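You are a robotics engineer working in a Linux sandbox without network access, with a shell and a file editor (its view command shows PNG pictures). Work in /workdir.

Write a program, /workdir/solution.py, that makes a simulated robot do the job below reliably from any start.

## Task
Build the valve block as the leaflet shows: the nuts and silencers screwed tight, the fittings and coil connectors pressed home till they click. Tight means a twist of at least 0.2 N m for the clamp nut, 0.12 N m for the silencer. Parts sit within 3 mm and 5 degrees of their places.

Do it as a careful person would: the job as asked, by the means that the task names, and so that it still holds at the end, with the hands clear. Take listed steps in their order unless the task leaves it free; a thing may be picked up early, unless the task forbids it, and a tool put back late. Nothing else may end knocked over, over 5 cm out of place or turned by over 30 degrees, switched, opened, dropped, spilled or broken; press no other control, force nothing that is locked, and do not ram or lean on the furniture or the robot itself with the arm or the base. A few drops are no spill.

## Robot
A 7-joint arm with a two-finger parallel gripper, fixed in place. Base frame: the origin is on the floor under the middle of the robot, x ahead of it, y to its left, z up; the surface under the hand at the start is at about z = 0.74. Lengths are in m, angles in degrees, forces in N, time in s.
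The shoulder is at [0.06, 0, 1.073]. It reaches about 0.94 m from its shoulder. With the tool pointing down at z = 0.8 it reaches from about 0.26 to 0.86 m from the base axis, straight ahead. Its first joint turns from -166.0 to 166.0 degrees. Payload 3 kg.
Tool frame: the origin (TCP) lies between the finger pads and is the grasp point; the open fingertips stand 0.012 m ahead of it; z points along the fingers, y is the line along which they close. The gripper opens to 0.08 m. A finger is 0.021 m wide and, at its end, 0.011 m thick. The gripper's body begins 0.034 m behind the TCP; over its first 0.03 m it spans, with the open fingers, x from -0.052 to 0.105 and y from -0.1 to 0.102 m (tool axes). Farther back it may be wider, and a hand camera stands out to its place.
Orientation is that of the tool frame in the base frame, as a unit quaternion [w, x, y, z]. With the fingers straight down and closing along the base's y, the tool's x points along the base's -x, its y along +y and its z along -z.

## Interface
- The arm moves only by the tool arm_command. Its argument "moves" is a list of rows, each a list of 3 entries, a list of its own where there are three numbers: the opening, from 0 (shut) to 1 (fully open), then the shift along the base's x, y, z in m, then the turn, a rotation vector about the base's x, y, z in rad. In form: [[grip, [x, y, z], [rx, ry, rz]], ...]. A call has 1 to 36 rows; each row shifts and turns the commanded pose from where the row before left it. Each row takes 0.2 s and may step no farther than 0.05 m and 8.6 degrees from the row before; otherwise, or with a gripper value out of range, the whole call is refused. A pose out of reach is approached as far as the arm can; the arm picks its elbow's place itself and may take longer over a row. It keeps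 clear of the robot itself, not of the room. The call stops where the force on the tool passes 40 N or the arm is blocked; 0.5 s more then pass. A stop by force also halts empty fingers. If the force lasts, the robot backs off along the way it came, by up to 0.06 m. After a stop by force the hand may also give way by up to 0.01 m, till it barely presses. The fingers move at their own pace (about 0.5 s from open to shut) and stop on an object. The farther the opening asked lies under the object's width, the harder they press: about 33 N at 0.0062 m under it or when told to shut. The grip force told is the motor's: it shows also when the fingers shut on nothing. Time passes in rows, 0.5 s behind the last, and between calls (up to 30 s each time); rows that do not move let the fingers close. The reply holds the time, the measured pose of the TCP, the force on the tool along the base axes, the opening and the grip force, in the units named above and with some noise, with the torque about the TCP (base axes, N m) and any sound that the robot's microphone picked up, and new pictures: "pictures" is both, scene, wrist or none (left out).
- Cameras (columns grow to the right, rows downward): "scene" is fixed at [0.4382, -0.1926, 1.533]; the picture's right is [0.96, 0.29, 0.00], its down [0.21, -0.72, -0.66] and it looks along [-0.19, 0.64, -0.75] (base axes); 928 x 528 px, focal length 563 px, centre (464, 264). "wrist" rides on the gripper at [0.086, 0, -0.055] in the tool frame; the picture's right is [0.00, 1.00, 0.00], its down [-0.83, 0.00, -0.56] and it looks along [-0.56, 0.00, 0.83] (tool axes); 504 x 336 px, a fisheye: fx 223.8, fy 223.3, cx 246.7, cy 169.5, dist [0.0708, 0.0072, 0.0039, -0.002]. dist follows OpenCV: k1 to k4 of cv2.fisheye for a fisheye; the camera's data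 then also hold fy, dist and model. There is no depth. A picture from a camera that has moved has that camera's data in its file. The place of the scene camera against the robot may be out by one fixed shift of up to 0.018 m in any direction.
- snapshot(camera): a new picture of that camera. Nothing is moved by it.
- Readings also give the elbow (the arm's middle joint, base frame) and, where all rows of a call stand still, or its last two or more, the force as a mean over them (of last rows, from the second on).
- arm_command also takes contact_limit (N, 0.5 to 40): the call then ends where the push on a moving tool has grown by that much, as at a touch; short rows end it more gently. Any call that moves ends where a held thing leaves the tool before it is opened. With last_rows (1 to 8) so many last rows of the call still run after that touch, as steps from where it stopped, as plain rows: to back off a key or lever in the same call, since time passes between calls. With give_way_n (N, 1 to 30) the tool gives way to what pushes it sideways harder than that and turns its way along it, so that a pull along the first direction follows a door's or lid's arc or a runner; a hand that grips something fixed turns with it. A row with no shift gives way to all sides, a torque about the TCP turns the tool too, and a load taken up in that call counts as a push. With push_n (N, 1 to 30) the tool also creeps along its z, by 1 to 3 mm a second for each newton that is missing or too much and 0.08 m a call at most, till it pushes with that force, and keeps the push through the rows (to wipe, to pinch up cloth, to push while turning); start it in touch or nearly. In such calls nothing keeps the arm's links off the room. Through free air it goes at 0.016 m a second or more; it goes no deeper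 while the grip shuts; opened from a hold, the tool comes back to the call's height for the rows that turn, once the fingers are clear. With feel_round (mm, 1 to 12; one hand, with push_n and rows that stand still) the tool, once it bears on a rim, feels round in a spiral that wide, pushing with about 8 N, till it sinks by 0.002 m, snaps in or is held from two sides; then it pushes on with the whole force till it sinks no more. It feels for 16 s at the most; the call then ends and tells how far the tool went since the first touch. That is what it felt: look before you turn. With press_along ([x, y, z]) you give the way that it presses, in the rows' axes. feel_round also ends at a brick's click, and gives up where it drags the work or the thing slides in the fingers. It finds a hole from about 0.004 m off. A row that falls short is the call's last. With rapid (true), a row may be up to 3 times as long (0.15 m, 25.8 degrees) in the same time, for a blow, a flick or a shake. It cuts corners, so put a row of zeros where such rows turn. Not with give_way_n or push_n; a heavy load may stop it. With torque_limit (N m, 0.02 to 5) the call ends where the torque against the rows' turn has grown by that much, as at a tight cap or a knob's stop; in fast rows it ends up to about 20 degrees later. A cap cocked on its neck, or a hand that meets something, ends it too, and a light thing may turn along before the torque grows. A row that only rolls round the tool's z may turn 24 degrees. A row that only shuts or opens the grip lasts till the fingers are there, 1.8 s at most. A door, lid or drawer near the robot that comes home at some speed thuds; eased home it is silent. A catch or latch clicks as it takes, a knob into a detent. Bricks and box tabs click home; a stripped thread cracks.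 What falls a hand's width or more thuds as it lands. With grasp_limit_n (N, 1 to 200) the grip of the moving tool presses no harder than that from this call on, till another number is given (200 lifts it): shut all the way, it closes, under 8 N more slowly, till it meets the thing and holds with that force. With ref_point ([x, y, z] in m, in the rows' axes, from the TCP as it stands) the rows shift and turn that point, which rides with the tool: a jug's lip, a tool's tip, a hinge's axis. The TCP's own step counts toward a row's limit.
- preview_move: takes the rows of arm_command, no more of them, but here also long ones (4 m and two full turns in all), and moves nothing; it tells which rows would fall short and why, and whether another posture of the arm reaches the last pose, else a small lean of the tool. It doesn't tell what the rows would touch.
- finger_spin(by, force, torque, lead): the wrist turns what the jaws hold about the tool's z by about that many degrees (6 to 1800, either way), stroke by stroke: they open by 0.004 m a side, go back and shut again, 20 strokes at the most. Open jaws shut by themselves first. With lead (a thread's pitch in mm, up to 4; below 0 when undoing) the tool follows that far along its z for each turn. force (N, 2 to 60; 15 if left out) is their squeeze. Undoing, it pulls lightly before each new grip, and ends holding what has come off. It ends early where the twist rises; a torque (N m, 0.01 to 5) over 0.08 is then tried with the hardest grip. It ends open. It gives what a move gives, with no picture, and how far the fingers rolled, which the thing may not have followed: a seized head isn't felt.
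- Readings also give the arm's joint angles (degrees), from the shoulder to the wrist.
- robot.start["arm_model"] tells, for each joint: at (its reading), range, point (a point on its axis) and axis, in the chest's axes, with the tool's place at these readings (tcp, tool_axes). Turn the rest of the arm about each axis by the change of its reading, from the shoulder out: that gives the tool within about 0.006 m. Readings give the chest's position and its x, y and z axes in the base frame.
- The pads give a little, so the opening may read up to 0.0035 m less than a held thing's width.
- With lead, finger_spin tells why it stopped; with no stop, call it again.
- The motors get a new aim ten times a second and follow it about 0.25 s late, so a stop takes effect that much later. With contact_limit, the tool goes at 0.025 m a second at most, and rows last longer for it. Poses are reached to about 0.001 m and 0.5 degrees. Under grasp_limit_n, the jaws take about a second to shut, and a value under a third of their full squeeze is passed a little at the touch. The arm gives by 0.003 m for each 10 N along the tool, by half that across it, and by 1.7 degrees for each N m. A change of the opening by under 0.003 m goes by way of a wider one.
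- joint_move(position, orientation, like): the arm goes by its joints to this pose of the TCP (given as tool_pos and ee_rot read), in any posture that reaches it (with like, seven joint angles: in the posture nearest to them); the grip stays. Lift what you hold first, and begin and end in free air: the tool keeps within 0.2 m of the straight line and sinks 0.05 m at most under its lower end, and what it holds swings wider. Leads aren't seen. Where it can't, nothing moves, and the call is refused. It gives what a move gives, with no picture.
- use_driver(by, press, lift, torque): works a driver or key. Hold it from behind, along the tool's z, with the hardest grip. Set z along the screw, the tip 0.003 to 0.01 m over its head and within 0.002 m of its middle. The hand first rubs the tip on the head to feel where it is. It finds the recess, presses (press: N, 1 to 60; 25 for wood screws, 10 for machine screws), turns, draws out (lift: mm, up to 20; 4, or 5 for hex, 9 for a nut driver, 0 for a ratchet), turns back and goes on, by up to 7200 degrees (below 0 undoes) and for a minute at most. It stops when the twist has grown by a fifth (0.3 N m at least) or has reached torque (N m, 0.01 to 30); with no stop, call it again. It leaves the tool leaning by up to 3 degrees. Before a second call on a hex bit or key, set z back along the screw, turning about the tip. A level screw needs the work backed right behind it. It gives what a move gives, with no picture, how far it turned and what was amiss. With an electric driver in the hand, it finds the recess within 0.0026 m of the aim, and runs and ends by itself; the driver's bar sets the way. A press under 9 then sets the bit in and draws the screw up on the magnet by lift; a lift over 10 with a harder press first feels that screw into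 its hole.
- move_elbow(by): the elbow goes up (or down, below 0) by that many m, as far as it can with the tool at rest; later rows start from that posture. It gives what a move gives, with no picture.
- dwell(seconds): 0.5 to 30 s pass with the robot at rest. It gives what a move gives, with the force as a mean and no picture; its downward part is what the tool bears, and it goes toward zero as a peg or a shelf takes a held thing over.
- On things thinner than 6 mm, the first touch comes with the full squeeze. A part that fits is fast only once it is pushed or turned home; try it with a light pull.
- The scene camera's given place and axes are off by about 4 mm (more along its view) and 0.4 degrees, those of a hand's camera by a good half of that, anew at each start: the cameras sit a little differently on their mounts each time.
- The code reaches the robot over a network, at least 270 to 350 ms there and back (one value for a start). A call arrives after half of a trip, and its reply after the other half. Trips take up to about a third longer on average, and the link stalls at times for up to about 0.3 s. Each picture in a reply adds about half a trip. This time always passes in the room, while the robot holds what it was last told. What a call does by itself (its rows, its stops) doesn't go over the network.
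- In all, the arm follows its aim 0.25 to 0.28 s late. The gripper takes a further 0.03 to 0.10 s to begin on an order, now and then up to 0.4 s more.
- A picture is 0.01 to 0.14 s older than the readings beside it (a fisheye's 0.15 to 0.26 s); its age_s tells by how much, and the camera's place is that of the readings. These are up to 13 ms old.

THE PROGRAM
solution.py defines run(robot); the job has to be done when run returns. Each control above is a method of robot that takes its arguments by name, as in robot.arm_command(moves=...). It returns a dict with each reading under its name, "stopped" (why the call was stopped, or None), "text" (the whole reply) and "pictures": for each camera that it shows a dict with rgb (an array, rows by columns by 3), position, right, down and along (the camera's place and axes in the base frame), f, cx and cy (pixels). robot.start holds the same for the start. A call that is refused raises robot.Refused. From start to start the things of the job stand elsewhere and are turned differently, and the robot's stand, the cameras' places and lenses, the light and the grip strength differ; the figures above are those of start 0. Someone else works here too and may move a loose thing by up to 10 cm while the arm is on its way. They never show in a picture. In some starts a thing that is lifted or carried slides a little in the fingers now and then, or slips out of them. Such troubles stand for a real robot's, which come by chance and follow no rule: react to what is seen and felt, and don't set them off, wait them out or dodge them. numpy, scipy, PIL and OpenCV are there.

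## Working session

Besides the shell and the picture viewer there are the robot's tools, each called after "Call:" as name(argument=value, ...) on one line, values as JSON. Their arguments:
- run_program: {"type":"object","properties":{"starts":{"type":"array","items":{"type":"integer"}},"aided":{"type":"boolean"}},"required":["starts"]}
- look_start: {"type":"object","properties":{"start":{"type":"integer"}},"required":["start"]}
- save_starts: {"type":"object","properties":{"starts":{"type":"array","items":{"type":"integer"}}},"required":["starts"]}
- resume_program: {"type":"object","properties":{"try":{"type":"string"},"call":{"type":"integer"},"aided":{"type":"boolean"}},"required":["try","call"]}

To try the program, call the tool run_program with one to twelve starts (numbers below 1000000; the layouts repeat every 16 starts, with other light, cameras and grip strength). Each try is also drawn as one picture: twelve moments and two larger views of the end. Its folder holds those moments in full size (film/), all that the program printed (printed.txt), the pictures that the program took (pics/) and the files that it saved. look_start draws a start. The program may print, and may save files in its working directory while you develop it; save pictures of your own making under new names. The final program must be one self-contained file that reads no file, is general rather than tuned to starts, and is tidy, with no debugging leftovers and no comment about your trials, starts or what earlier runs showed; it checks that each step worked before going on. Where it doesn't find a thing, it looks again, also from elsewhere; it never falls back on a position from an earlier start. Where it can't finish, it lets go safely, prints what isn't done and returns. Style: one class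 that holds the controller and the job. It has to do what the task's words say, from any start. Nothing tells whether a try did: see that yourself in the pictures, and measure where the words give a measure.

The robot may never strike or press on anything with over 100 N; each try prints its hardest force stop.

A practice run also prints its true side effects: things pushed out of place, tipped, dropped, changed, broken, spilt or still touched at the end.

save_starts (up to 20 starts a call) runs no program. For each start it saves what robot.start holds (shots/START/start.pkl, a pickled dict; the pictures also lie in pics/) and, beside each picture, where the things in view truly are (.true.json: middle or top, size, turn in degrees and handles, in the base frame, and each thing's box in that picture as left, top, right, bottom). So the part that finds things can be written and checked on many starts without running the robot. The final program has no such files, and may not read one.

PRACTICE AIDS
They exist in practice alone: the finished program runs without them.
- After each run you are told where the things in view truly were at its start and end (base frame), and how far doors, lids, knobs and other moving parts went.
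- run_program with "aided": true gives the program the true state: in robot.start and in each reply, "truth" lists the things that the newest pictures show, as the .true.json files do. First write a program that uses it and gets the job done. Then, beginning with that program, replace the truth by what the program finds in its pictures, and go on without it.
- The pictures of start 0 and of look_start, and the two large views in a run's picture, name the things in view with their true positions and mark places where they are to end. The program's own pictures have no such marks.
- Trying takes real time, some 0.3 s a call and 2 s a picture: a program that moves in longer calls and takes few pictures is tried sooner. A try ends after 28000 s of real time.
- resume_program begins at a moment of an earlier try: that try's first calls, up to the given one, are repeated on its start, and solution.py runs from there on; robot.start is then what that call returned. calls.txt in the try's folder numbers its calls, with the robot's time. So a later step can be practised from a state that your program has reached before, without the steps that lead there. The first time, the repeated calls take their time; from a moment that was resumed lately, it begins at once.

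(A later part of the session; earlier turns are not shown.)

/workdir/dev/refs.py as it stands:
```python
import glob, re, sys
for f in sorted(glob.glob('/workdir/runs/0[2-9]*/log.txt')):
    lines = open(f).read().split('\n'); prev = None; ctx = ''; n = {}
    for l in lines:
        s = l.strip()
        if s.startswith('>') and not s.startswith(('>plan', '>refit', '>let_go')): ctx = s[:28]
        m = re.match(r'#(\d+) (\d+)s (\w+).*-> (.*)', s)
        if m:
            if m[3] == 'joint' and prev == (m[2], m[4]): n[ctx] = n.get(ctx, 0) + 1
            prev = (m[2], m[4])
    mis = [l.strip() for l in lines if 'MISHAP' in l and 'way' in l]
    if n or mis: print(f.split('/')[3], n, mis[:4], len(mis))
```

Call:
run_program(starts=[401,403,411,409,412,413,414,416,418,420,421,423])

```text
start 401: the program ran to its end; ended at 1514 s after 748 calls; force stops 0; side effects: none; picture: runs/041_start401/film.png
truly, at the start (base frame, m): solenoid valve middle [0.342, 0.744, 0.763], turned 51.0 degrees; solenoid valve middle [0.204, 0.577, 0.763], turned -53.0 degrees; blanking block middle [0.266, 0.65, 0.753], turned -74.0 degrees; solenoid valve middle [0.151, 0.484, 0.763], turned 119.0 degrees; clamp bar middle [0.447, 0.395, 0.754], turned 148.0 degrees; clamp nut middle [0.583, 0.307, 0.748], turned -152.0 degrees; clamp nut middle [0.321, 0.228, 0.748], turned 152.0 degrees; silencer middle [0.589, 0.135, 0.752], turned 41.0 degrees; silencer middle [0.619, 0.257, 0.763], turned 42.0 degrees; push-in fitting middle [0.468, 0.088, 0.756], turned 62.0 degrees; push-in fitting middle [0.356, 0.521, 0.756], turned -77.0 degrees; push-in fitting middle [0.566, 0.358, 0.756], turned -168.0 degrees; coil connector middle [0.078, 0.535, 0.753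], turned 62.0 degrees; coil connector middle [0.141, 0.594, 0.753], turned 49.0 degrees; coil connector middle [0.369, 0.59, 0.753], turned -51.0 degrees
truly, at the end (base frame, m): solenoid valve middle [0.31, 0.405, 0.794], turned -45.0 degrees; solenoid valve middle [0.335, 0.38, 0.794], turned -45.0 degrees; blanking block middle [0.36, 0.354, 0.784], turned -45.0 degrees; solenoid valve middle [0.386, 0.329, 0.794], turned -45.0 degrees; clamp bar middle [0.344, 0.362, 0.802], turned 135.0 degrees; clamp nut middle [0.275, 0.43, 0.815], turned -148.0 degrees; clamp nut middle [0.411, 0.295, 0.815], turned 179.0 degrees; silencer middle [0.229, 0.421, 0.787], turned 63.0 degrees; silencer middle [0.402, 0.249, 0.787], turned -151.0 degrees; push-in fitting middle [0.299, 0.344, 0.777], turned 103.0 degrees; push-in fitting middle [0.274, 0.369, 0.777], turned -83.0 degrees; push-in fitting middle [0.35, 0.293, 0.777], turned -43.0 degrees; coil connector middle [0.398, 0.341, 0.825], turned -46.0 degrees; coil connector middle [0.347, 0.392, 0.825], turned 45.0 degrees; coil connector middle [0.322, 0.417, 0.825], turned 45.0 degrees; valve manifold middle [0.336, 0.355, 0.78], turned -45.0 degrees
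Setback: the silencer is not where it was.
The valve block is built.
twists [0.26, 0.23, 0.46, 0.43] real 2413
t 1514 calls 748 cpu 278

start 403: the program ran to its end; ended at 1504 s after 698 calls; force stops 0; side effects: none; picture: runs/041_start403/film.png
truly, at the start (base frame, m): solenoid valve middle [0.205, 0.568, 0.763], turned 164.0 degrees; solenoid valve middle [0.177, 0.487, 0.763], turned -52.0 degrees; blanking block middle [0.254, 0.665, 0.753], turned 134.0 degrees; solenoid valve middle [0.255, 0.538, 0.763], turned -30.0 degrees; clamp bar middle [0.448, 0.462, 0.757], turned -43.0 degrees; clamp nut middle [0.6, 0.434, 0.748], turned 11.0 degrees; clamp nut middle [0.668, 0.232, 0.748], turned -126.0 degrees; silencer middle [0.596, 0.343, 0.763], turned 143.0 degrees; silencer middle [0.551, 0.365, 0.763], turned 130.0 degrees; push-in fitting middle [0.785, 0.491, 0.756], turned -150.0 degrees; push-in fitting middle [0.66, 0.344, 0.756], turned 158.0 degrees; push-in fitting middle [0.512, 0.145, 0.756], turned 98.0 degrees; coil connector middle [0.389, 0.58, 0.753], turned -78.0 degrees; coil connector middle [0.511, 0.557, 0.753], turned -8.0 degrees; coil connector middle [0.13, 0.59, 0.753], turned -89.0 degrees; valve manifold middle [0.371, 0.392, 0.78], turned -45.0 degrees
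truly, at the end (base frame, m): solenoid valve middle [0.344, 0.441, 0.794], turned -46.0 degrees; solenoid valve middle [0.37, 0.416, 0.794], turned -45.0 degrees; blanking block middle [0.395, 0.39, 0.784], turned 134.0 degrees; solenoid valve middle [0.42, 0.365, 0.794], turned -45.0 degrees; clamp bar middle [0.378, 0.399, 0.802], turned 135.0 degrees; clamp nut middle [0.31, 0.467, 0.815], turned -2.0 degrees; clamp nut middle [0.445, 0.33, 0.815], turned 169.0 degrees; silencer middle [0.436, 0.284, 0.787], turned 127.0 degrees; silencer middle [0.264, 0.458, 0.787], turned 153.0 degrees; push-in fitting middle [0.384, 0.329, 0.777], turned -48.0 degrees; push-in fitting middle [0.309, 0.406, 0.777], turned -165.0 degrees; push-in fitting middle [0.334, 0.38, 0.777], turned 120.0 degrees; coil connector middle [0.356, 0.453, 0.825], turned -46.0 degrees; coil connector middle [0.382, 0.428, 0.825], turned 45.0 degrees; coil connector middle [0.432, 0.376, 0.825], turned -46.0 degrees; valve manifold middle [0.371, 0.392, 0.78], turned -45.0 degrees
Setback: no way to take hold of the fitting.
Setback: the fitting is not where it was.
The valve block is built.
twists [0.3, 0.27, 0.66, 0.49] real 2536
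t 1504 calls 698 cpu 321

start 411: the program ran to its end; ended at 1329 s after 667 calls; force stops 0; side effects: none; picture: runs/041_start411/film.png
truly, at the start (base frame, m): solenoid valve middle [0.266, 0.667, 0.763], turned 122.0 degrees; solenoid valve middle [0.189, 0.687, 0.763], turned 97.0 degrees; blanking block middle [0.222, 0.588, 0.753], turned -176.0 degrees; solenoid valve middle [0.134, 0.657, 0.763], turned 47.0 degrees; clamp bar middle [0.467, 0.586, 0.751], turned -85.0 degrees; clamp nut middle [0.318, 0.384, 0.748], turned -57.0 degrees; clamp nut middle [0.647, 0.401, 0.748], turned 45.0 degrees; silencer middle [0.619, 0.552, 0.763], turned 165.0 degrees; silencer middle [0.473, 0.236, 0.752], turned 130.0 degrees; push-in fitting middle [0.409, 0.308, 0.756], turned -29.0 degrees; push-in fitting middle [0.499, 0.459, 0.756], turned 11.0 degrees; push-in fitting middle [0.661, 0.278, 0.756], turned 176.0 degrees; coil connector middle [0.323, 0.715, 0.753], turned 152.0 degrees; coil connector middle [0.264, 0.438, 0.753], turned -90.0 degrees; coil connector middle [0.366, 0.809, 0.753], turned -121.0 degrees; valve manifold middle [0.371, 0.463, 0.78], turned -45.0 degrees
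truly, at the end (base frame, m): solenoid valve middle [0.345, 0.511, 0.794], turned -45.0 degrees; solenoid valve middle [0.37, 0.486, 0.794], turned -45.0 degrees; blanking block middle [0.396, 0.46, 0.784], turned 135.0 degrees; solenoid valve middle [0.421, 0.435, 0.794], turned -45.0 degrees; clamp bar middle [0.379, 0.469, 0.802], turned 135.0 degrees; clamp nut middle [0.311, 0.537, 0.815], turned -31.0 degrees; clamp nut middle [0.447, 0.401, 0.815], turned 32.0 degrees; silencer middle [0.265, 0.528, 0.787], turned -78.0 degrees; silencer middle [0.437, 0.355, 0.787], turned 68.0 degrees; push-in fitting middle [0.31, 0.476, 0.777], turned -154.0 degrees; push-in fitting middle [0.386, 0.399, 0.777], turned -46.0 degrees; push-in fitting middle [0.335, 0.45, 0.777], turned 150.0 degrees; coil connector middle [0.357, 0.524, 0.825], turned 135.0 degrees; coil connector middle [0.382, 0.498, 0.825], turned -45.0 degrees; coil connector middle [0.433, 0.447, 0.825], turned 44.0 degrees; valve manifold middle [0.372, 0.462, 0.78], turned -45.0 degrees
The valve block is built.
twists [0.25, 0.2, 0.44, 0.42] real 2375
t 1328 calls 667 cpu 196

start 409: the program ran to its end; ended at 1738 s after 770 calls; force stops 0; side effects: none; picture: runs/041_start409/film.png
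truly, at the start (base frame, m): solenoid valve middle [0.5, 0.583, 0.763], turned 177.0 degrees; solenoid valve middle [0.542, 0.384, 0.763], turned -114.0 degrees; blanking block middle [0.572, 0.521, 0.753], turned 41.0 degrees; solenoid valve middle [0.283, 0.471, 0.763], turned 129.0 degrees; clamp bar middle [0.456, 0.276, 0.757], turned -91.0 degrees; clamp nut middle [0.551, 0.081, 0.748], turned -152.0 degrees; clamp nut middle [0.508, 0.16, 0.748], turned 161.0 degrees; silencer middle [0.5, -0.014, 0.763], turned 34.0 degrees; silencer middle [0.632, -0.028, 0.763], turned -116.0 degrees; push-in fitting middle [0.546, 0.228, 0.756], turned 67.0 degrees; push-in fitting middle [0.234, 0.097, 0.756], turned 4.0 degrees; push-in fitting middle [0.529, 0.337, 0.756], turned -32.0 degrees; coil connector middle [0.375, 0.562, 0.753], turned -92.0 degrees; coil connector middle [0.511, 0.271, 0.753], turned -17.0 degrees; coil connector middle [0.351, 0.487, 0.753], turned -33.0 degrees; valve manifold middle [0.34, 0.265, 0.78], turned -90.0 degrees
truly, at the end (base frame, m): solenoid valve middle [0.355, 0.319, 0.794], turned -90.0 degrees; solenoid valve middle [0.355, 0.283, 0.794], turned -91.0 degrees; blanking block middle [0.354, 0.246, 0.784], turned 90.0 degrees; solenoid valve middle [0.354, 0.21, 0.794], turned -91.0 degrees; clamp bar middle [0.348, 0.265, 0.802], turned 90.0 degrees; clamp nut middle [0.347, 0.168, 0.815], turned -120.0 degrees; clamp nut middle [0.349, 0.36, 0.815], turned 139.0 degrees; silencer middle [0.31, 0.387, 0.787], turned 133.0 degrees; silencer middle [0.308, 0.143, 0.787], turned 160.0 degrees; push-in fitting middle [0.304, 0.283, 0.777], turned 19.0 degrees; push-in fitting middle [0.304, 0.211, 0.777], turned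 122.0 degrees; push-in fitting middle [0.305, 0.319, 0.777], turned -63.0 degrees; coil connector middle [0.372, 0.282, 0.825], turned -91.0 degrees; coil connector middle [0.372, 0.318, 0.825], turned 0.0 degrees; coil connector middle [0.371, 0.21, 0.825], turned 179.0 degrees; valve manifold middle [0.338, 0.264, 0.78], turned -91.0 degrees
Setback: the silencer is not where it was.
Setback: the hand met something.
Setback: the hand met something.
The valve block is built.
twists [0.25, 0.3, 0.35, 0.45] real 2931
t 1738 calls 770 cpu 685

start 412: the program ran to its end; ended at 1201 s after 631 calls; force stops 0; side effects: none; picture: runs/041_start412/film.png
truly, at the start (base frame, m): solenoid valve middle [0.139, 0.591, 0.763], turned 68.0 degrees; solenoid valve middle [0.232, 0.604, 0.763], turned 138.0 degrees; blanking block middle [0.107, 0.684, 0.753], turned -50.0 degrees; solenoid valve middle [0.165, 0.736, 0.763], turned 111.0 degrees; clamp bar middle [0.351, 0.507, 0.752], turned 149.0 degrees; clamp nut middle [0.468, 0.423, 0.748], turned -148.0 degrees; clamp nut middle [0.406, 0.165, 0.748], turned -31.0 degrees; silencer middle [0.172, 0.389, 0.763], turned -56.0 degrees; silencer middle [0.519, 0.365, 0.763], turned -3.0 degrees; push-in fitting middle [0.608, 0.41, 0.756], turned -77.0 degrees; push-in fitting middle [0.488, 0.49, 0.756], turned -146.0 degrees; push-in fitting middle [0.332, 0.658, 0.756], turned 127.0 degrees; coil connector middle [0.241, 0.732, 0.753], turned -70.0 degrees; coil connector middle [0.281, 0.706, 0.753], turned -160.0 degrees; coil connector middle [0.212, 0.683, 0.753], turned -179.0 degrees; valve manifold middle [0.265, 0.428, 0.78], turned -45.0 degrees
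truly, at the end (base frame, m): solenoid valve middle [0.24, 0.477, 0.794], turned -45.0 degrees; solenoid valve middle [0.265, 0.452, 0.794], turned -45.0 degrees; blanking block middle [0.29, 0.426, 0.784], turned -46.0 degrees; solenoid valve middle [0.316, 0.4, 0.794], turned -45.0 degrees; clamp bar middle [0.273, 0.434, 0.802], turned 135.0 degrees; clamp nut middle [0.205, 0.502, 0.815], turned -163.0 degrees; clamp nut middle [0.341, 0.366, 0.815], turned -29.0 degrees; silencer middle [0.159, 0.493, 0.787], turned 61.0 degrees; silencer middle [0.331, 0.32, 0.787], turned 6.0 degrees; push-in fitting middle [0.204, 0.441, 0.777], turned -46.0 degrees; push-in fitting middle [0.229, 0.416, 0.777], turned -95.0 degrees; push-in fitting middle [0.28, 0.365, 0.777], turned -147.0 degrees; coil connector middle [0.277, 0.464, 0.825], turned -45.0 degrees; coil connector middle [0.328, 0.412, 0.825], turned -44.0 degrees; coil connector middle [0.252, 0.489, 0.825], turned -134.0 degrees; valve manifold middle [0.266, 0.427, 0.78], turned -45.0 degrees
Setback: the silencer is not where it was.
The valve block is built.
twists [0.26, 0.23, 0.32, 0.39] real 2217
t 1201 calls 631 cpu 178

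start 413: the program ran to its end; ended at 1158 s after 591 calls; force stops 0; side effects: none; picture: runs/041_start413/film.png
truly, at the start (base frame, m): solenoid valve middle [0.282, 0.838, 0.763], turned 39.0 degrees; solenoid valve middle [0.033, 0.685, 0.763], turned -178.0 degrees; blanking block middle [0.131, 0.724, 0.753], turned 9.0 degrees; solenoid valve middle [0.297, 0.714, 0.763], turned -72.0 degrees; clamp bar middle [0.399, 0.595, 0.757], turned -50.0 degrees; clamp nut middle [0.267, 0.642, 0.748], turned -42.0 degrees; clamp nut middle [0.541, 0.511, 0.748], turned -142.0 degrees; silencer middle [0.605, 0.456, 0.763], turned 40.0 degrees; silencer middle [0.431, 0.47, 0.763], turned -15.0 degrees; push-in fitting middle [0.324, 0.573, 0.756], turned -26.0 degrees; push-in fitting middle [0.309, 0.335, 0.756], turned -13.0 degrees; push-in fitting middle [0.428, 0.241, 0.756], turned -59.0 degrees; coil connector middle [0.18, 0.809, 0.753], turned 104.0 degrees; coil connector middle [0.152, 0.651, 0.753], turned -30.0 degrees; coil connector middle [0.267, 0.761, 0.753], turned 70.0 degrees; valve manifold middle [0.265, 0.498, 0.78], turned -45.0 degrees
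truly, at the end (base frame, m): solenoid valve middle [0.239, 0.548, 0.794], turned -45.0 degrees; solenoid valve middle [0.264, 0.523, 0.794], turned -45.0 degrees; blanking block middle [0.29, 0.497, 0.784], turned -45.0 degrees; solenoid valve middle [0.315, 0.472, 0.794], turned -45.0 degrees; clamp bar middle [0.273, 0.506, 0.802], turned -45.0 degrees; clamp nut middle [0.34, 0.438, 0.815], turned 140.0 degrees; clamp nut middle [0.204, 0.573, 0.815], turned -128.0 degrees; silencer middle [0.158, 0.564, 0.787], turned 141.0 degrees; silencer middle [0.331, 0.392, 0.787], turned 170.0 degrees; push-in fitting middle [0.228, 0.487, 0.777], turned 30.0 degrees; push-in fitting middle [0.279, 0.436, 0.777], turned 142.0 degrees; push-in fitting middle [0.203, 0.513, 0.777], turned -8.0 degrees; coil connector middle [0.276, 0.535, 0.825], turned 135.0 degrees; coil connector middle [0.327, 0.484, 0.825], turned -45.0 degrees; coil connector middle [0.251, 0.56, 0.825], turned 45.0 degrees; valve manifold middle [0.265, 0.498, 0.78], turned -45.0 degrees
The valve block is built.
twists [0.39, 0.37, 0.37, 0.51] real 2236
t 1158 calls 591 cpu 176

start 414: the program ran to its end; ended at 1241 s after 642 calls; force stops 0; side effects: none; picture: runs/041_start414/film.png
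truly, at the start (base frame, m): solenoid valve middle [0.219, 0.611, 0.763], turned -66.0 degrees; solenoid valve middle [0.179, 0.496, 0.763], turned -123.0 degrees; blanking block middle [0.333, 0.579, 0.753], turned 126.0 degrees; solenoid valve middle [0.449, 0.635, 0.763], turned -85.0 degrees; clamp bar middle [0.483, 0.437, 0.757], turned -39.0 degrees; clamp nut middle [0.487, 0.523, 0.748], turned -143.0 degrees; clamp nut middle [0.67, 0.302, 0.748], turned -103.0 degrees; silencer middle [0.53, 0.307, 0.763], turned -45.0 degrees; silencer middle [0.608, 0.338, 0.763], turned 167.0 degrees; push-in fitting middle [0.596, 0.444, 0.756], turned -25.0 degrees; push-in fitting middle [0.675, 0.432, 0.756], turned -125.0 degrees; push-in fitting middle [0.403, 0.241, 0.756], turned 175.0 degrees; coil connector middle [0.384, 0.671, 0.753], turned 166.0 degrees; coil connector middle [0.56, 0.534, 0.753], turned 166.0 degrees; coil connector middle [0.236, 0.696, 0.753], turned -106.0 degrees; parts holder middle [0.562, 0.237, 0.748], turned -45.0 degrees
truly, at the end (base frame, m): solenoid valve middle [0.345, 0.44, 0.794], turned -46.0 degrees; solenoid valve middle [0.37, 0.414, 0.794], turned -45.0 degrees; blanking block middle [0.395, 0.389, 0.784], turned 135.0 degrees; solenoid valve middle [0.421, 0.363, 0.794], turned -45.0 degrees; clamp bar middle [0.379, 0.398, 0.802], turned -46.0 degrees; clamp nut middle [0.445, 0.329, 0.815], turned -175.0 degrees; clamp nut middle [0.311, 0.466, 0.815], turned -62.0 degrees; silencer middle [0.436, 0.283, 0.787], turned -106.0 degrees; silencer middle [0.265, 0.457, 0.787], turned -99.0 degrees; push-in fitting middle [0.309, 0.405, 0.777], turned -2.0 degrees; push-in fitting middle [0.334, 0.379, 0.777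], turned -57.0 degrees; push-in fitting middle [0.385, 0.328, 0.777], turned 86.0 degrees; coil connector middle [0.357, 0.452, 0.825], turned -136.0 degrees; coil connector middle [0.433, 0.375, 0.825], turned -45.0 degrees; coil connector middle [0.382, 0.426, 0.825], turned -135.0 degrees; valve manifold middle [0.371, 0.39, 0.78], turned -46.0 degrees
Setback: the hand met something.
Setback: the clamp bar is not where it was.
The valve block is built.
twists [0.28, 0.2, 0.47, 0.43] real 2288
t 1241 calls 642 cpu 213

start 416: the program ran to its end; ended at 1377 s after 706 calls; force stops 0; side effects: none; picture: runs/041_start416/film.png
truly, at the start (base frame, m): solenoid valve middle [0.059, 0.563, 0.763], turned -137.0 degrees; solenoid valve middle [0.289, 0.651, 0.763], turned -25.0 degrees; blanking block middle [0.134, 0.532, 0.753], turned 48.0 degrees; solenoid valve middle [0.296, 0.755, 0.763], turned 102.0 degrees; clamp bar middle [0.375, 0.438, 0.757], turned -45.0 degrees; clamp nut middle [0.355, 0.595, 0.748], turned -15.0 degrees; clamp nut middle [0.551, 0.291, 0.748], turned 16.0 degrees; silencer middle [0.341, 0.41, 0.763], turned 138.0 degrees; silencer middle [0.396, 0.111, 0.763], turned -16.0 degrees; push-in fitting middle [0.37, 0.375, 0.756], turned 2.0 degrees; push-in fitting middle [0.45, 0.483, 0.756], turned 162.0 degrees; push-in fitting middle [0.652, 0.31, 0.756], turned -89.0 degrees; coil connector middle [0.168, 0.602, 0.753], turned 86.0 degrees; coil connector middle [0.403, 0.525, 0.753], turned 136.0 degrees; coil connector middle [0.095, 0.642, 0.753], turned -123.0 degrees; valve manifold middle [0.265, 0.357, 0.78], turned -45.0 degrees
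truly, at the end (base frame, m): solenoid valve middle [0.239, 0.406, 0.794], turned -45.0 degrees; solenoid valve middle [0.265, 0.381, 0.794], turned -45.0 degrees; blanking block middle [0.29, 0.355, 0.784], turned 135.0 degrees; solenoid valve middle [0.315, 0.33, 0.794], turned -45.0 degrees; clamp bar middle [0.273, 0.364, 0.802], turned -45.0 degrees; clamp nut middle [0.34, 0.295, 0.815], turned -10.0 degrees; clamp nut middle [0.205, 0.432, 0.815], turned 40.0 degrees; silencer middle [0.331, 0.249, 0.787], turned 29.0 degrees; silencer middle [0.159, 0.423, 0.787], turned 103.0 degrees; push-in fitting middle [0.279, 0.294, 0.777], turned 115.0 degrees; push-in fitting middle [0.229, 0.345, 0.777], turned -151.0 degrees; push-in fitting middle [0.203, 0.371, 0.777], turned -39.0 degrees; coil connector middle [0.251, 0.418, 0.825], turned 135.0 degrees; coil connector middle [0.277, 0.393, 0.825], turned -135.0 degrees; coil connector middle [0.327, 0.342, 0.825], turned -45.0 degrees; valve manifold middle [0.265, 0.356, 0.78], turned -45.0 degrees
Setback: the clamp bar is not where it was.
Setback: the clamp bar was hemmed in.
The valve block is built.
twists [0.22, 0.2, 0.34, 0.4] real 2355
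t 1377 calls 706 cpu 268

start 418: the program ran to its end; ended at 1208 s after 610 calls; force stops 0; side effects: none; picture: runs/041_start418/film.png
truly, at the start (base frame, m): solenoid valve middle [0.255, 0.483, 0.763], turned -141.0 degrees; solenoid valve middle [0.255, 0.649, 0.763], turned -40.0 degrees; blanking block middle [0.195, 0.421, 0.753], turned 15.0 degrees; solenoid valve middle [0.355, 0.522, 0.763], turned -69.0 degrees; clamp bar middle [0.426, 0.382, 0.757], turned 145.0 degrees; clamp nut middle [0.611, 0.093, 0.748], turned 28.0 degrees; clamp nut middle [0.35, 0.124, 0.748], turned -99.0 degrees; silencer middle [0.596, 0.327, 0.763], turned 80.0 degrees; silencer middle [0.564, 0.267, 0.763], turned 131.0 degrees; push-in fitting middle [0.64, 0.203, 0.756], turned -110.0 degrees; push-in fitting middle [0.481, 0.456, 0.756], turned -131.0 degrees; push-in fitting middle [0.594, 0.243, 0.756], turned -153.0 degrees; coil connector middle [0.499, 0.404, 0.753], turned 71.0 degrees; coil connector middle [0.224, 0.534, 0.753], turned -142.0 degrees; coil connector middle [0.441, 0.497, 0.753], turned 11.0 degrees; parts holder middle [0.527, 0.131, 0.748], turned -45.0 degrees
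truly, at the end (base frame, m): solenoid valve middle [0.308, 0.336, 0.794], turned -45.0 degrees; solenoid valve middle [0.334, 0.309, 0.794], turned -46.0 degrees; blanking block middle [0.359, 0.285, 0.784], turned 135.0 degrees; solenoid valve middle [0.385, 0.259, 0.794], turned -45.0 degrees; clamp bar middle [0.343, 0.293, 0.802], turned 135.0 degrees; clamp nut middle [0.274, 0.361, 0.815], turned -20.0 degrees; clamp nut middle [0.41, 0.225, 0.815], turned -109.0 degrees; silencer middle [0.228, 0.352, 0.787], turned -168.0 degrees; silencer middle [0.401, 0.179, 0.787], turned 100.0 degrees; push-in fitting middle [0.273, 0.3, 0.777], turned -74.0 degrees; push-in fitting middle [0.349, 0.223, 0.777], turned -153.0 degrees; push-in fitting middle [0.298, 0.274, 0.777], turned -111.0 degrees; coil connector middle [0.397, 0.271, 0.825], turned 45.0 degrees; coil connector middle [0.32, 0.348, 0.825], turned -135.0 degrees; coil connector middle [0.346, 0.321, 0.825], turned -45.0 degrees; valve manifold middle [0.335, 0.286, 0.78], turned -45.0 degrees
The valve block is built.
twists [0.32, 0.19, 0.33, 0.45] real 2298
t 1208 calls 610 cpu 211

start 420: the program ran to its end; ended at 1270 s after 628 calls; force stops 0; side effects: none; picture: runs/041_start420/film.png
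truly, at the start (base frame, m): solenoid valve middle [0.357, 0.735, 0.763], turned -65.0 degrees; solenoid valve middle [0.202, 0.55, 0.763], turned 106.0 degrees; blanking block middle [0.227, 0.63, 0.753], turned 0.0 degrees; solenoid valve middle [0.311, 0.668, 0.763], turned 23.0 degrees; clamp bar middle [0.4, 0.469, 0.756], turned 123.0 degrees; clamp nut middle [0.544, 0.327, 0.748], turned -36.0 degrees; clamp nut middle [0.617, 0.329, 0.748], turned -145.0 degrees; silencer middle [0.589, 0.289, 0.763], turned 139.0 degrees; silencer middle [0.683, 0.327, 0.763], turned 68.0 degrees; push-in fitting middle [0.55, 0.447, 0.756], turned -148.0 degrees; push-in fitting middle [0.636, 0.23, 0.756], turned 157.0 degrees; push-in fitting middle [0.481, 0.334, 0.756], turned 131.0 degrees; coil connector middle [0.419, 0.552, 0.753], turned -56.0 degrees; coil connector middle [0.155, 0.479, 0.753], turned 39.0 degrees; coil connector middle [0.484, 0.514, 0.753], turned -178.0 degrees; valve manifold middle [0.336, 0.357, 0.78], turned -45.0 degrees
truly, at the end (base frame, m): solenoid valve middle [0.31, 0.407, 0.794], turned -45.0 degrees; solenoid valve middle [0.335, 0.381, 0.794], turned -45.0 degrees; blanking block middle [0.361, 0.356, 0.784], turned -45.0 degrees; solenoid valve middle [0.386, 0.33, 0.794], turned -45.0 degrees; clamp bar middle [0.344, 0.363, 0.802], turned 135.0 degrees; clamp nut middle [0.411, 0.296, 0.815], turned -43.0 degrees; clamp nut middle [0.276, 0.432, 0.815], turned -133.0 degrees; silencer middle [0.23, 0.423, 0.787], turned -114.0 degrees; silencer middle [0.402, 0.25, 0.787], turned 64.0 degrees; push-in fitting middle [0.3, 0.346, 0.777], turned -141.0 degrees; push-in fitting middle [0.274, 0.371, 0.777], turned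 -137.0 degrees; push-in fitting middle [0.351, 0.295, 0.777], turned -165.0 degrees; coil connector middle [0.322, 0.419, 0.825], turned -45.0 degrees; coil connector middle [0.398, 0.342, 0.825], turned -45.0 degrees; coil connector middle [0.347, 0.393, 0.825], turned 136.0 degrees; valve manifold middle [0.337, 0.357, 0.78], turned -45.0 degrees
The valve block is built.
twists [0.22, 0.19, 0.4, 0.3] real 2342
t 1270 calls 628 cpu 198

start 421: the program ran to its end; ended at 1264 s after 640 calls; force stops 0; side effects: none; picture: runs/041_start421/film.png
truly, at the start (base frame, m): solenoid valve middle [0.195, 0.589, 0.763], turned -37.0 degrees; solenoid valve middle [0.136, 0.654, 0.763], turned 5.0 degrees; blanking block middle [0.464, 0.581, 0.753], turned 95.0 degrees; solenoid valve middle [0.143, 0.536, 0.763], turned -101.0 degrees; clamp bar middle [0.402, 0.517, 0.757], turned -51.0 degrees; clamp nut middle [0.499, 0.513, 0.748], turned -170.0 degrees; clamp nut middle [0.656, 0.311, 0.748], turned 24.0 degrees; silencer middle [0.552, 0.184, 0.752], turned 82.0 degrees; silencer middle [0.64, 0.421, 0.763], turned 72.0 degrees; push-in fitting middle [0.582, 0.39, 0.756], turned 113.0 degrees; push-in fitting middle [0.54, 0.372, 0.756], turned -61.0 degrees; push-in fitting middle [0.337, 0.293, 0.756], turned -57.0 degrees; coil connector middle [0.384, 0.731, 0.753], turned 102.0 degrees; coil connector middle [0.365, 0.666, 0.753], turned 124.0 degrees; coil connector middle [0.283, 0.622, 0.753], turned -118.0 degrees; valve manifold middle [0.336, 0.428, 0.78], turned -45.0 degrees
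truly, at the end (base frame, m): solenoid valve middle [0.311, 0.476, 0.794], turned -45.0 degrees; solenoid valve middle [0.336, 0.45, 0.794], turned -45.0 degrees; blanking block middle [0.361, 0.425, 0.784], turned -45.0 degrees; solenoid valve middle [0.386, 0.399, 0.794], turned -45.0 degrees; clamp bar middle [0.344, 0.433, 0.802], turned -45.0 degrees; clamp nut middle [0.277, 0.501, 0.815], turned 179.0 degrees; clamp nut middle [0.412, 0.365, 0.815], turned 11.0 degrees; silencer middle [0.402, 0.319, 0.787], turned -151.0 degrees; silencer middle [0.231, 0.492, 0.787], turned -164.0 degrees; push-in fitting middle [0.275, 0.44, 0.777], turned 155.0 degrees; push-in fitting middle [0.3, 0.415, 0.777], turned -28.0 degrees; push-in fitting middle [0.351, 0.364, 0.777], turned 57.0 degrees; coil connector middle [0.399, 0.411, 0.825], turned 45.0 degrees; coil connector middle [0.348, 0.462, 0.825], turned -135.0 degrees; coil connector middle [0.323, 0.488, 0.825], turned -45.0 degrees; valve manifold middle [0.337, 0.426, 0.78], turned -45.0 degrees
The valve block is built.
twists [0.2, 0.21, 0.48, 0.54] real 2245
t 1264 calls 640 cpu 202

start 423: the program ran to its end; ended at 1099 s after 578 calls; force stops 0; side effects: none; picture: runs/041_start423/film.png
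truly, at the start (base frame, m): solenoid valve middle [0.155, 0.612, 0.763], turned 72.0 degrees; solenoid valve middle [0.275, 0.674, 0.763], turned -11.0 degrees; blanking block middle [0.188, 0.705, 0.753], turned -26.0 degrees; solenoid valve middle [0.066, 0.609, 0.763], turned 15.0 degrees; clamp bar middle [0.408, 0.456, 0.757], turned 138.0 degrees; clamp nut middle [0.51, 0.476, 0.748], turned -88.0 degrees; clamp nut middle [0.352, 0.654, 0.748], turned -59.0 degrees; silencer middle [0.45, 0.582, 0.763], turned -46.0 degrees; silencer middle [0.315, 0.249, 0.763], turned -158.0 degrees; push-in fitting middle [0.476, 0.515, 0.756], turned 77.0 degrees; push-in fitting middle [0.45, 0.16, 0.762], turned 25.0 degrees; push-in fitting middle [0.517, 0.347, 0.756], turned 45.0 degrees; coil connector middle [0.233, 0.587, 0.753], turned 99.0 degrees; coil connector middle [0.008, 0.58, 0.753], turned 159.0 degrees; coil connector middle [0.202, 0.807, 0.753], turned 146.0 degrees; valve manifold middle [0.265, 0.428, 0.78], turned -45.0 degrees
truly, at the end (base frame, m): solenoid valve middle [0.237, 0.478, 0.794], turned -46.0 degrees; solenoid valve middle [0.263, 0.452, 0.794], turned -45.0 degrees; blanking block middle [0.288, 0.426, 0.784], turned -46.0 degrees; solenoid valve middle [0.313, 0.4, 0.794], turned -46.0 degrees; clamp bar middle [0.271, 0.435, 0.802], turned 134.0 degrees; clamp nut middle [0.204, 0.503, 0.815], turned -66.0 degrees; clamp nut middle [0.338, 0.366, 0.815], turned -46.0 degrees; silencer middle [0.158, 0.494, 0.787], turned 82.0 degrees; silencer middle [0.328, 0.32, 0.787], turned -170.0 degrees; push-in fitting middle [0.227, 0.417, 0.777], turned 114.0 degrees; push-in fitting middle [0.277, 0.365, 0.777], turned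 -5.0 degrees; push-in fitting middle [0.202, 0.442, 0.777], turned 75.0 degrees; coil connector middle [0.275, 0.464, 0.825], turned -45.0 degrees; coil connector middle [0.249, 0.489, 0.825], turned 134.0 degrees; coil connector middle [0.325, 0.412, 0.825], turned -136.0 degrees; valve manifold middle [0.264, 0.427, 0.78], turned -46.0 degrees
The valve block is built.
twists [0.4, 0.21, 0.54, 0.5] real 2121
t 1099 calls 578 cpu 141
```

```bash
cd /workdir; grep -c "leant" runs/041*/log.txt; grep -n "thud\|slipped\|slid down" runs/041*/log.txt | cut -c1-200; for s in 409 414; do grep -n -B7 -A1 "MISHAP the hand met" runs/041_start$s/log.txt | cut -c1-200; done; cd dev; python3 refs.py 2>&1 | tail -5
```

```text
runs/041_start401/log.txt:0
runs/041_start403/log.txt:0
runs/041_start409/log.txt:0
runs/041_start411/log.txt:0
runs/041_start412/log.txt:0
runs/041_start413/log.txt:0
runs/041_start414/log.txt:0
runs/041_start416/log.txt:0
runs/041_start418/log.txt:0
runs/041_start420/log.txt:0
runs/041_start421/log.txt:0
runs/041_start423/log.txt:0
658-  #315 756s arm_c 5x [0.0 0.0 -67.4] r0 g30  -> [169.6 -104.4 62.4] lean 30v yaw -239.8 F[-0.1 0.2 0.7] Tz-0.02 w29.9 g0  
659-  #316 look
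660-  >refit fitting [169.4 -103.6 -0.0] lean 0^ yaw -239.7 
661-     settle q0.60 seen1.57 moved [0.3 -0.3 -0.0] [0.0 0.0 11.8]
662-  <refit True fitting [169.7 -103.3 -0.0] lean 0^ yaw -239.7 cpu 0.1
663-  #317 758s arm_c 2x [0.3 -0.3 -6.0] r0 g30  -> [169.7 -104.6 56.4] lean 30v yaw -239.8 F[-0.1 0.1 -0.3] Tz0.00 w29.9 g0  
664-  #318 760s arm_c 5x [0.0 0.0 -24.0] r0 g30 conta=4.0 -> [169.6 -104.2 34.7] lean 30v yaw -239.7 F[0.7 -1.0 -0.2] Tz-0.02 w29.9 g0 STOP stopped in row 5: the force on the tool chang 
665:  MISHAP the hand met something
666-<move  plan fitting cost 12.1 seats True w14/30 at [170.1 -104.0 32.6] lean 30v yaw -239.7 cpu 13.5
--
735-  #336 829s arm_c 5x [0.0 0.0 -67.4] r0 g30  -> [169.4 -103.3 62.6] lean 30v yaw -243.6 F[-0.3 -0.2 0.5] Tz0.01 w29.9 g0  
736-  #337 look
737-  >refit fitting [169.3 -102.7 -0.0] lean 0^ yaw -243.8 
738-     settle q0.61 seen1.56 moved [-0.4 0.0 0.0] [-0.0 -0.0 -18.3]
739-  <refit True fitting [169.3 -103.1 -0.0] lean 0^ yaw -243.8 cpu 0.1
740-  #338 831s arm_c 2x [-0.4 0.0 -6.0] r0 g30  -> [169.5 -103.6 56.4] lean 30v yaw -243.7 F[0.2 -0.2 -0.6] Tz0.00 w29.9 g0  
741-  #339 833s arm_c 5x [0.0 0.0 -24.0] r0 g30 conta=4.0 -> [169.5 -103.6 35.6] lean 30v yaw -243.7 F[-0.3 -0.3 -0.5] Tz0.02 w29.9 g0 STOP stopped in row 5: the force on the tool chang 
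742:  MISHAP the hand met something
743-<move  plan fitting cost 20.2 seats True w14/30 at [169.2 -104.5 32.6] lean 30v yaw -243.8 cpu 12.0
657-  #309 569s arm_c 2x [0.0 0.0 -30.0] r0 g37  -> [-104.8 238.2 72.9] lean 20v yaw -219.7 F[-0.7 -0.2 0.7] Tz0.00 w36.7 g0  
658-  #310 look
659-  >refit red valve [-118.3 228.1 0.1] lean 0^ yaw -39.6 
660-     settle q0.75 seen1.54 moved [-0.2 -0.2 -0.0] [0.0 -0.0 0.3]
661-  <refit True red valve [-118.4 227.8 0.1] lean 0^ yaw -39.3 cpu 0.1
662-  #311 571s arm_c 2x [-0.2 -0.1 -6.0] r0 g37  -> [-104.6 239.3 65.5] lean 20v yaw -219.7 F[-0.1 -0.5 0.3] Tz-0.01 w36.7 g0  
663-  #312 573s arm_c 5x [0.0 0.0 -24.0] r0 g37 conta=4.0 -> [-104.0 240.8 50.1] lean 20v yaw -219.1 F[-0.8 -0.3 -0.6] Tz-0.01 w36.7 g0 STOP stopped in row 5: the force on the tool chang 
664:  MISHAP the hand met something
665-<move  plan red valve cost 9.9 seats True w21/37 at [-104.4 239.0 42.5] lean 20v yaw -218.4 cpu 2.8
035_start345 {} ['MISHAP no clear way for the hand'] 1
036_start403 {} ['MISHAP no way to take hold of the fitting'] 1
036_start411 {} ['MISHAP no clear way for the hand', 'MISHAP no way to take hold of the clamp bar'] 2
039_start401 {'': 1} [] 0
041_start403 {} ['MISHAP no way to take hold of the fitting'] 1
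```

```bash
cd /workdir; grep -n -B12 -A3 "MISHAP no way" runs/041_start403/log.txt | cut -c1-200; grep -n -B16 -A2 "MISHAP the clamp bar is not" runs/041_start416/log.txt | cut -c1-200;  grep -n -A14 ">drag" runs/041_start416/log.txt | cut -c1-200
```

```text
396-    #204 418s arm_c 5x [0.0 0.0 25.0] r0 g21  -> [-53.5 -33.4 72.8] lean 0v yaw -209.9 F[-0.2 0.3 -1.1] Tz0.01 w20.7 g0  
397-   #205 look
398-   >check_seated  
399-      settle q0.49 seen1.61 moved [-0.2 -0.1 -0.9] [-0.0 -0.0 0.5]
400-<move  plan fitting cost 0.5 seats True w14/30 at [237.9 172.2 26.5] lean 0v yaw -247.3 cpu 3.9
401->choose
402- >plan fitting [222.2 365.6 -0.0] lean 0^ yaw -219.7
403- <plan plan fitting cost inf seats False cpu 2.5
404- >plan fitting [222.2 365.6 -0.0] lean 0^ yaw -219.7
405- <plan plan fitting cost inf seats False cpu 24.4
406-<choose plan fitting cost inf seats False cpu 26.8
407->drag fitting [222.2 365.6 -0.0] lean 0^ yaw -219.7
408: MISHAP no way to take hold of the fitting
409-#206 448s arm_c 4x [0.0 0.0 20.0] r0 g21  -> [-53.5 -33.3 91.5] lean 0v yaw -209.9 F[-0.5 0.3 -0.1] Tz0.03 w20.7 g0  
410-#207 450s arm_c 2x [0.0 0.0 47.7] r0 g21  -> [-55.5 -34.6 138.8] lean 0v yaw -210.0 F[0.3 0.1 0.2] Tz0.01 w20.7 g0  
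411-#208 451s arm_c 1x [18.2 -8.2 0.0] r0 g21  -> [-37.0 -26.9 138.8] lean 0v yaw -209.9 F[1.0 -0.6 -0.4] Tz0.00 w20.7 g0  
626-  #312 586s arm_c 1x [0.0 0.0 16.4] r0 g32  -> [19.2 135.4 116.3] lean 0v yaw -179.7 F[0.3 0.1 -0.8] Tz0.03 w31.8 g0  
627-  #313 589s joint   -> [19.0 135.5 116.7] lean 0v yaw -94.6 F[-0.8 0.1 -0.3] Tz0.01 w31.8 g0  
628-  #314 look
629-  #315 593s joint   -> [19.4 135.0 116.8] lean 0v yaw -174.6 F[1.3 0.1 -0.2] Tz-0.01 w31.8 g0  
630-  #316 look
631-    identify q0.72 seen3.28 [18.5 135.3 12.0] lean 0^ yaw 0.3
632- <inspect  clamp bar [18.5 135.3 12.0] lean 0^ yaw 0.3 cpu 3.6
633- >plan clamp bar [18.5 135.3 12.0] lean 0^ yaw 0.3
634- <plan plan clamp bar cost 22.2 seats False w16/32 at [18.4 135.3 26.0] lean 0v yaw -179.7 cpu 1.9
635- >pick plan clamp bar cost 22.2 seats False w16/32 at [18.4 135.3 26.0] lean 0v yaw -179.7
636-  #317 598s joint   -> [18.4 135.6 116.9] lean 0v yaw -179.9 F[0.0 0.7 0.0] Tz-0.03 w31.8 g0  
637-  #318 600s arm_c 4x [0.0 0.0 -60.5] r0 g32  -> [17.9 134.9 55.7] lean 0v yaw -179.7 F[-0.6 0.1 -0.5] Tz0.00 w31.8 g0  
638-  #319 look
639-  >refit clamp bar [18.5 135.3 12.0] lean 0^ yaw 0.3 
640-     settle q0.66 seen1.11 moved [-4.8 4.5 -0.0] [-0.0 -0.0 -0.0]
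641-  <refit True clamp bar [11.9 135.0 12.0] lean 0^ yaw 0.3 cpu 0.1
642:  MISHAP the clamp bar is not where it was
643-<move  plan clamp bar cost 22.2 seats False w16/32 at [19.1 135.3 25.6] lean 0v yaw -179.7 cpu 6.0
644-#320 602s arm_c 4x [0.0 0.0 20.0] r0 g32  -> [18.3 135.1 75.8] lean 0v yaw -179.7 F[-0.7 0.5 -1.3] Tz-0.01 w31.8 g0  
991:>drag clamp bar [18.8 135.5 11.2] lean 0^ yaw 0.3
992- #445 885s arm_c 1x [0.0 0.0 18.0] r0 g28  -> [-54.1 33.7 113.4] lean 0v yaw -179.9 F[0.0 0.2 0.9] Tz-0.02 w27.8 g0  
993- #446 888s joint   -> [19.0 135.8 114.4] lean 0v yaw 85.0 F[0.3 -0.7 0.1] Tz-0.02 w27.8 g0  
994- #447 890s arm_c 5x [0.0 0.0 -67.0] r0 g0  -> [18.3 135.9 47.9] lean 0v yaw 85.1 F[-0.3 -0.1 -0.3] Tz-0.04 w0.2 g25  
995- #448 893s arm_c 12x [0.0 0.0 -18.0] r0 g0 conta=2 -> [18.8 135.9 34.0] lean 0v yaw 85.1 F[-1.0 0.1 0.8] Tz0.01 w0.2 g24 STOP stopped in row 11: the force on the tool chan 
996- #449 895s arm_c 6x [0.0 0.0 0.0] r0 g0 push_=3 -> [18.7 136.2 34.0] lean 0v yaw 85.1 F[-0.8 -0.3 3.1] Tz-0.03 w0.2 g24  mean force: [-0.45, -0.68, 2.85]
997- #450 900s arm_c 23x [34.5 28.9 0.0] r0 g0 conta=10 -> [21.5 181.1 33.9] lean 0v yaw 85.1 F[-0.8 -1.0 3.4] Tz0.00 w0.2 g24  
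998-#451 902s arm_c 4x [0.0 0.0 20.0] r0 g0  -> [22.3 181.6 52.9] lean 0v yaw 85.1 F[-0.4 0.1 -0.4] Tz0.02 w0.2 g24  
999-#452 903s arm_c 4x [0.0 0.0 86.9] r0 g0  -> [22.2 180.9 139.1] lean 0v yaw 85.1 F[0.1 -0.4 -1.1] Tz0.00 w0.2 g24  
1000-#453 904s arm_c 1x [-15.8 -12.3 0.0] r0 g0  -> [19.8 161.9 140.1] lean 0v yaw 85.1 F[1.0 0.3 0.4] Tz0.03 w0.2 g24  
1001-#454 906s arm_c 4x [0.0 0.0 75.0] r0 g0  -> [19.3 161.8 214.3] lean 0v yaw 85.1 F[-0.4 0.5 0.5] Tz0.02 w0.2 g24  
1002-#455 908s joint   -> [19.8 14.3 214.8] lean 0v yaw 81.0 F[0.1 0.2 0.8] Tz-0.01 w0.2 g24  
1003-#456 look
1004-#457 911s joint   -> [-181.0 -16.2 214.8] lean 0v yaw -255.8 F[-0.3 0.5 -0.9] Tz-0.02 w0.2 g24  
1005-#458 look
```

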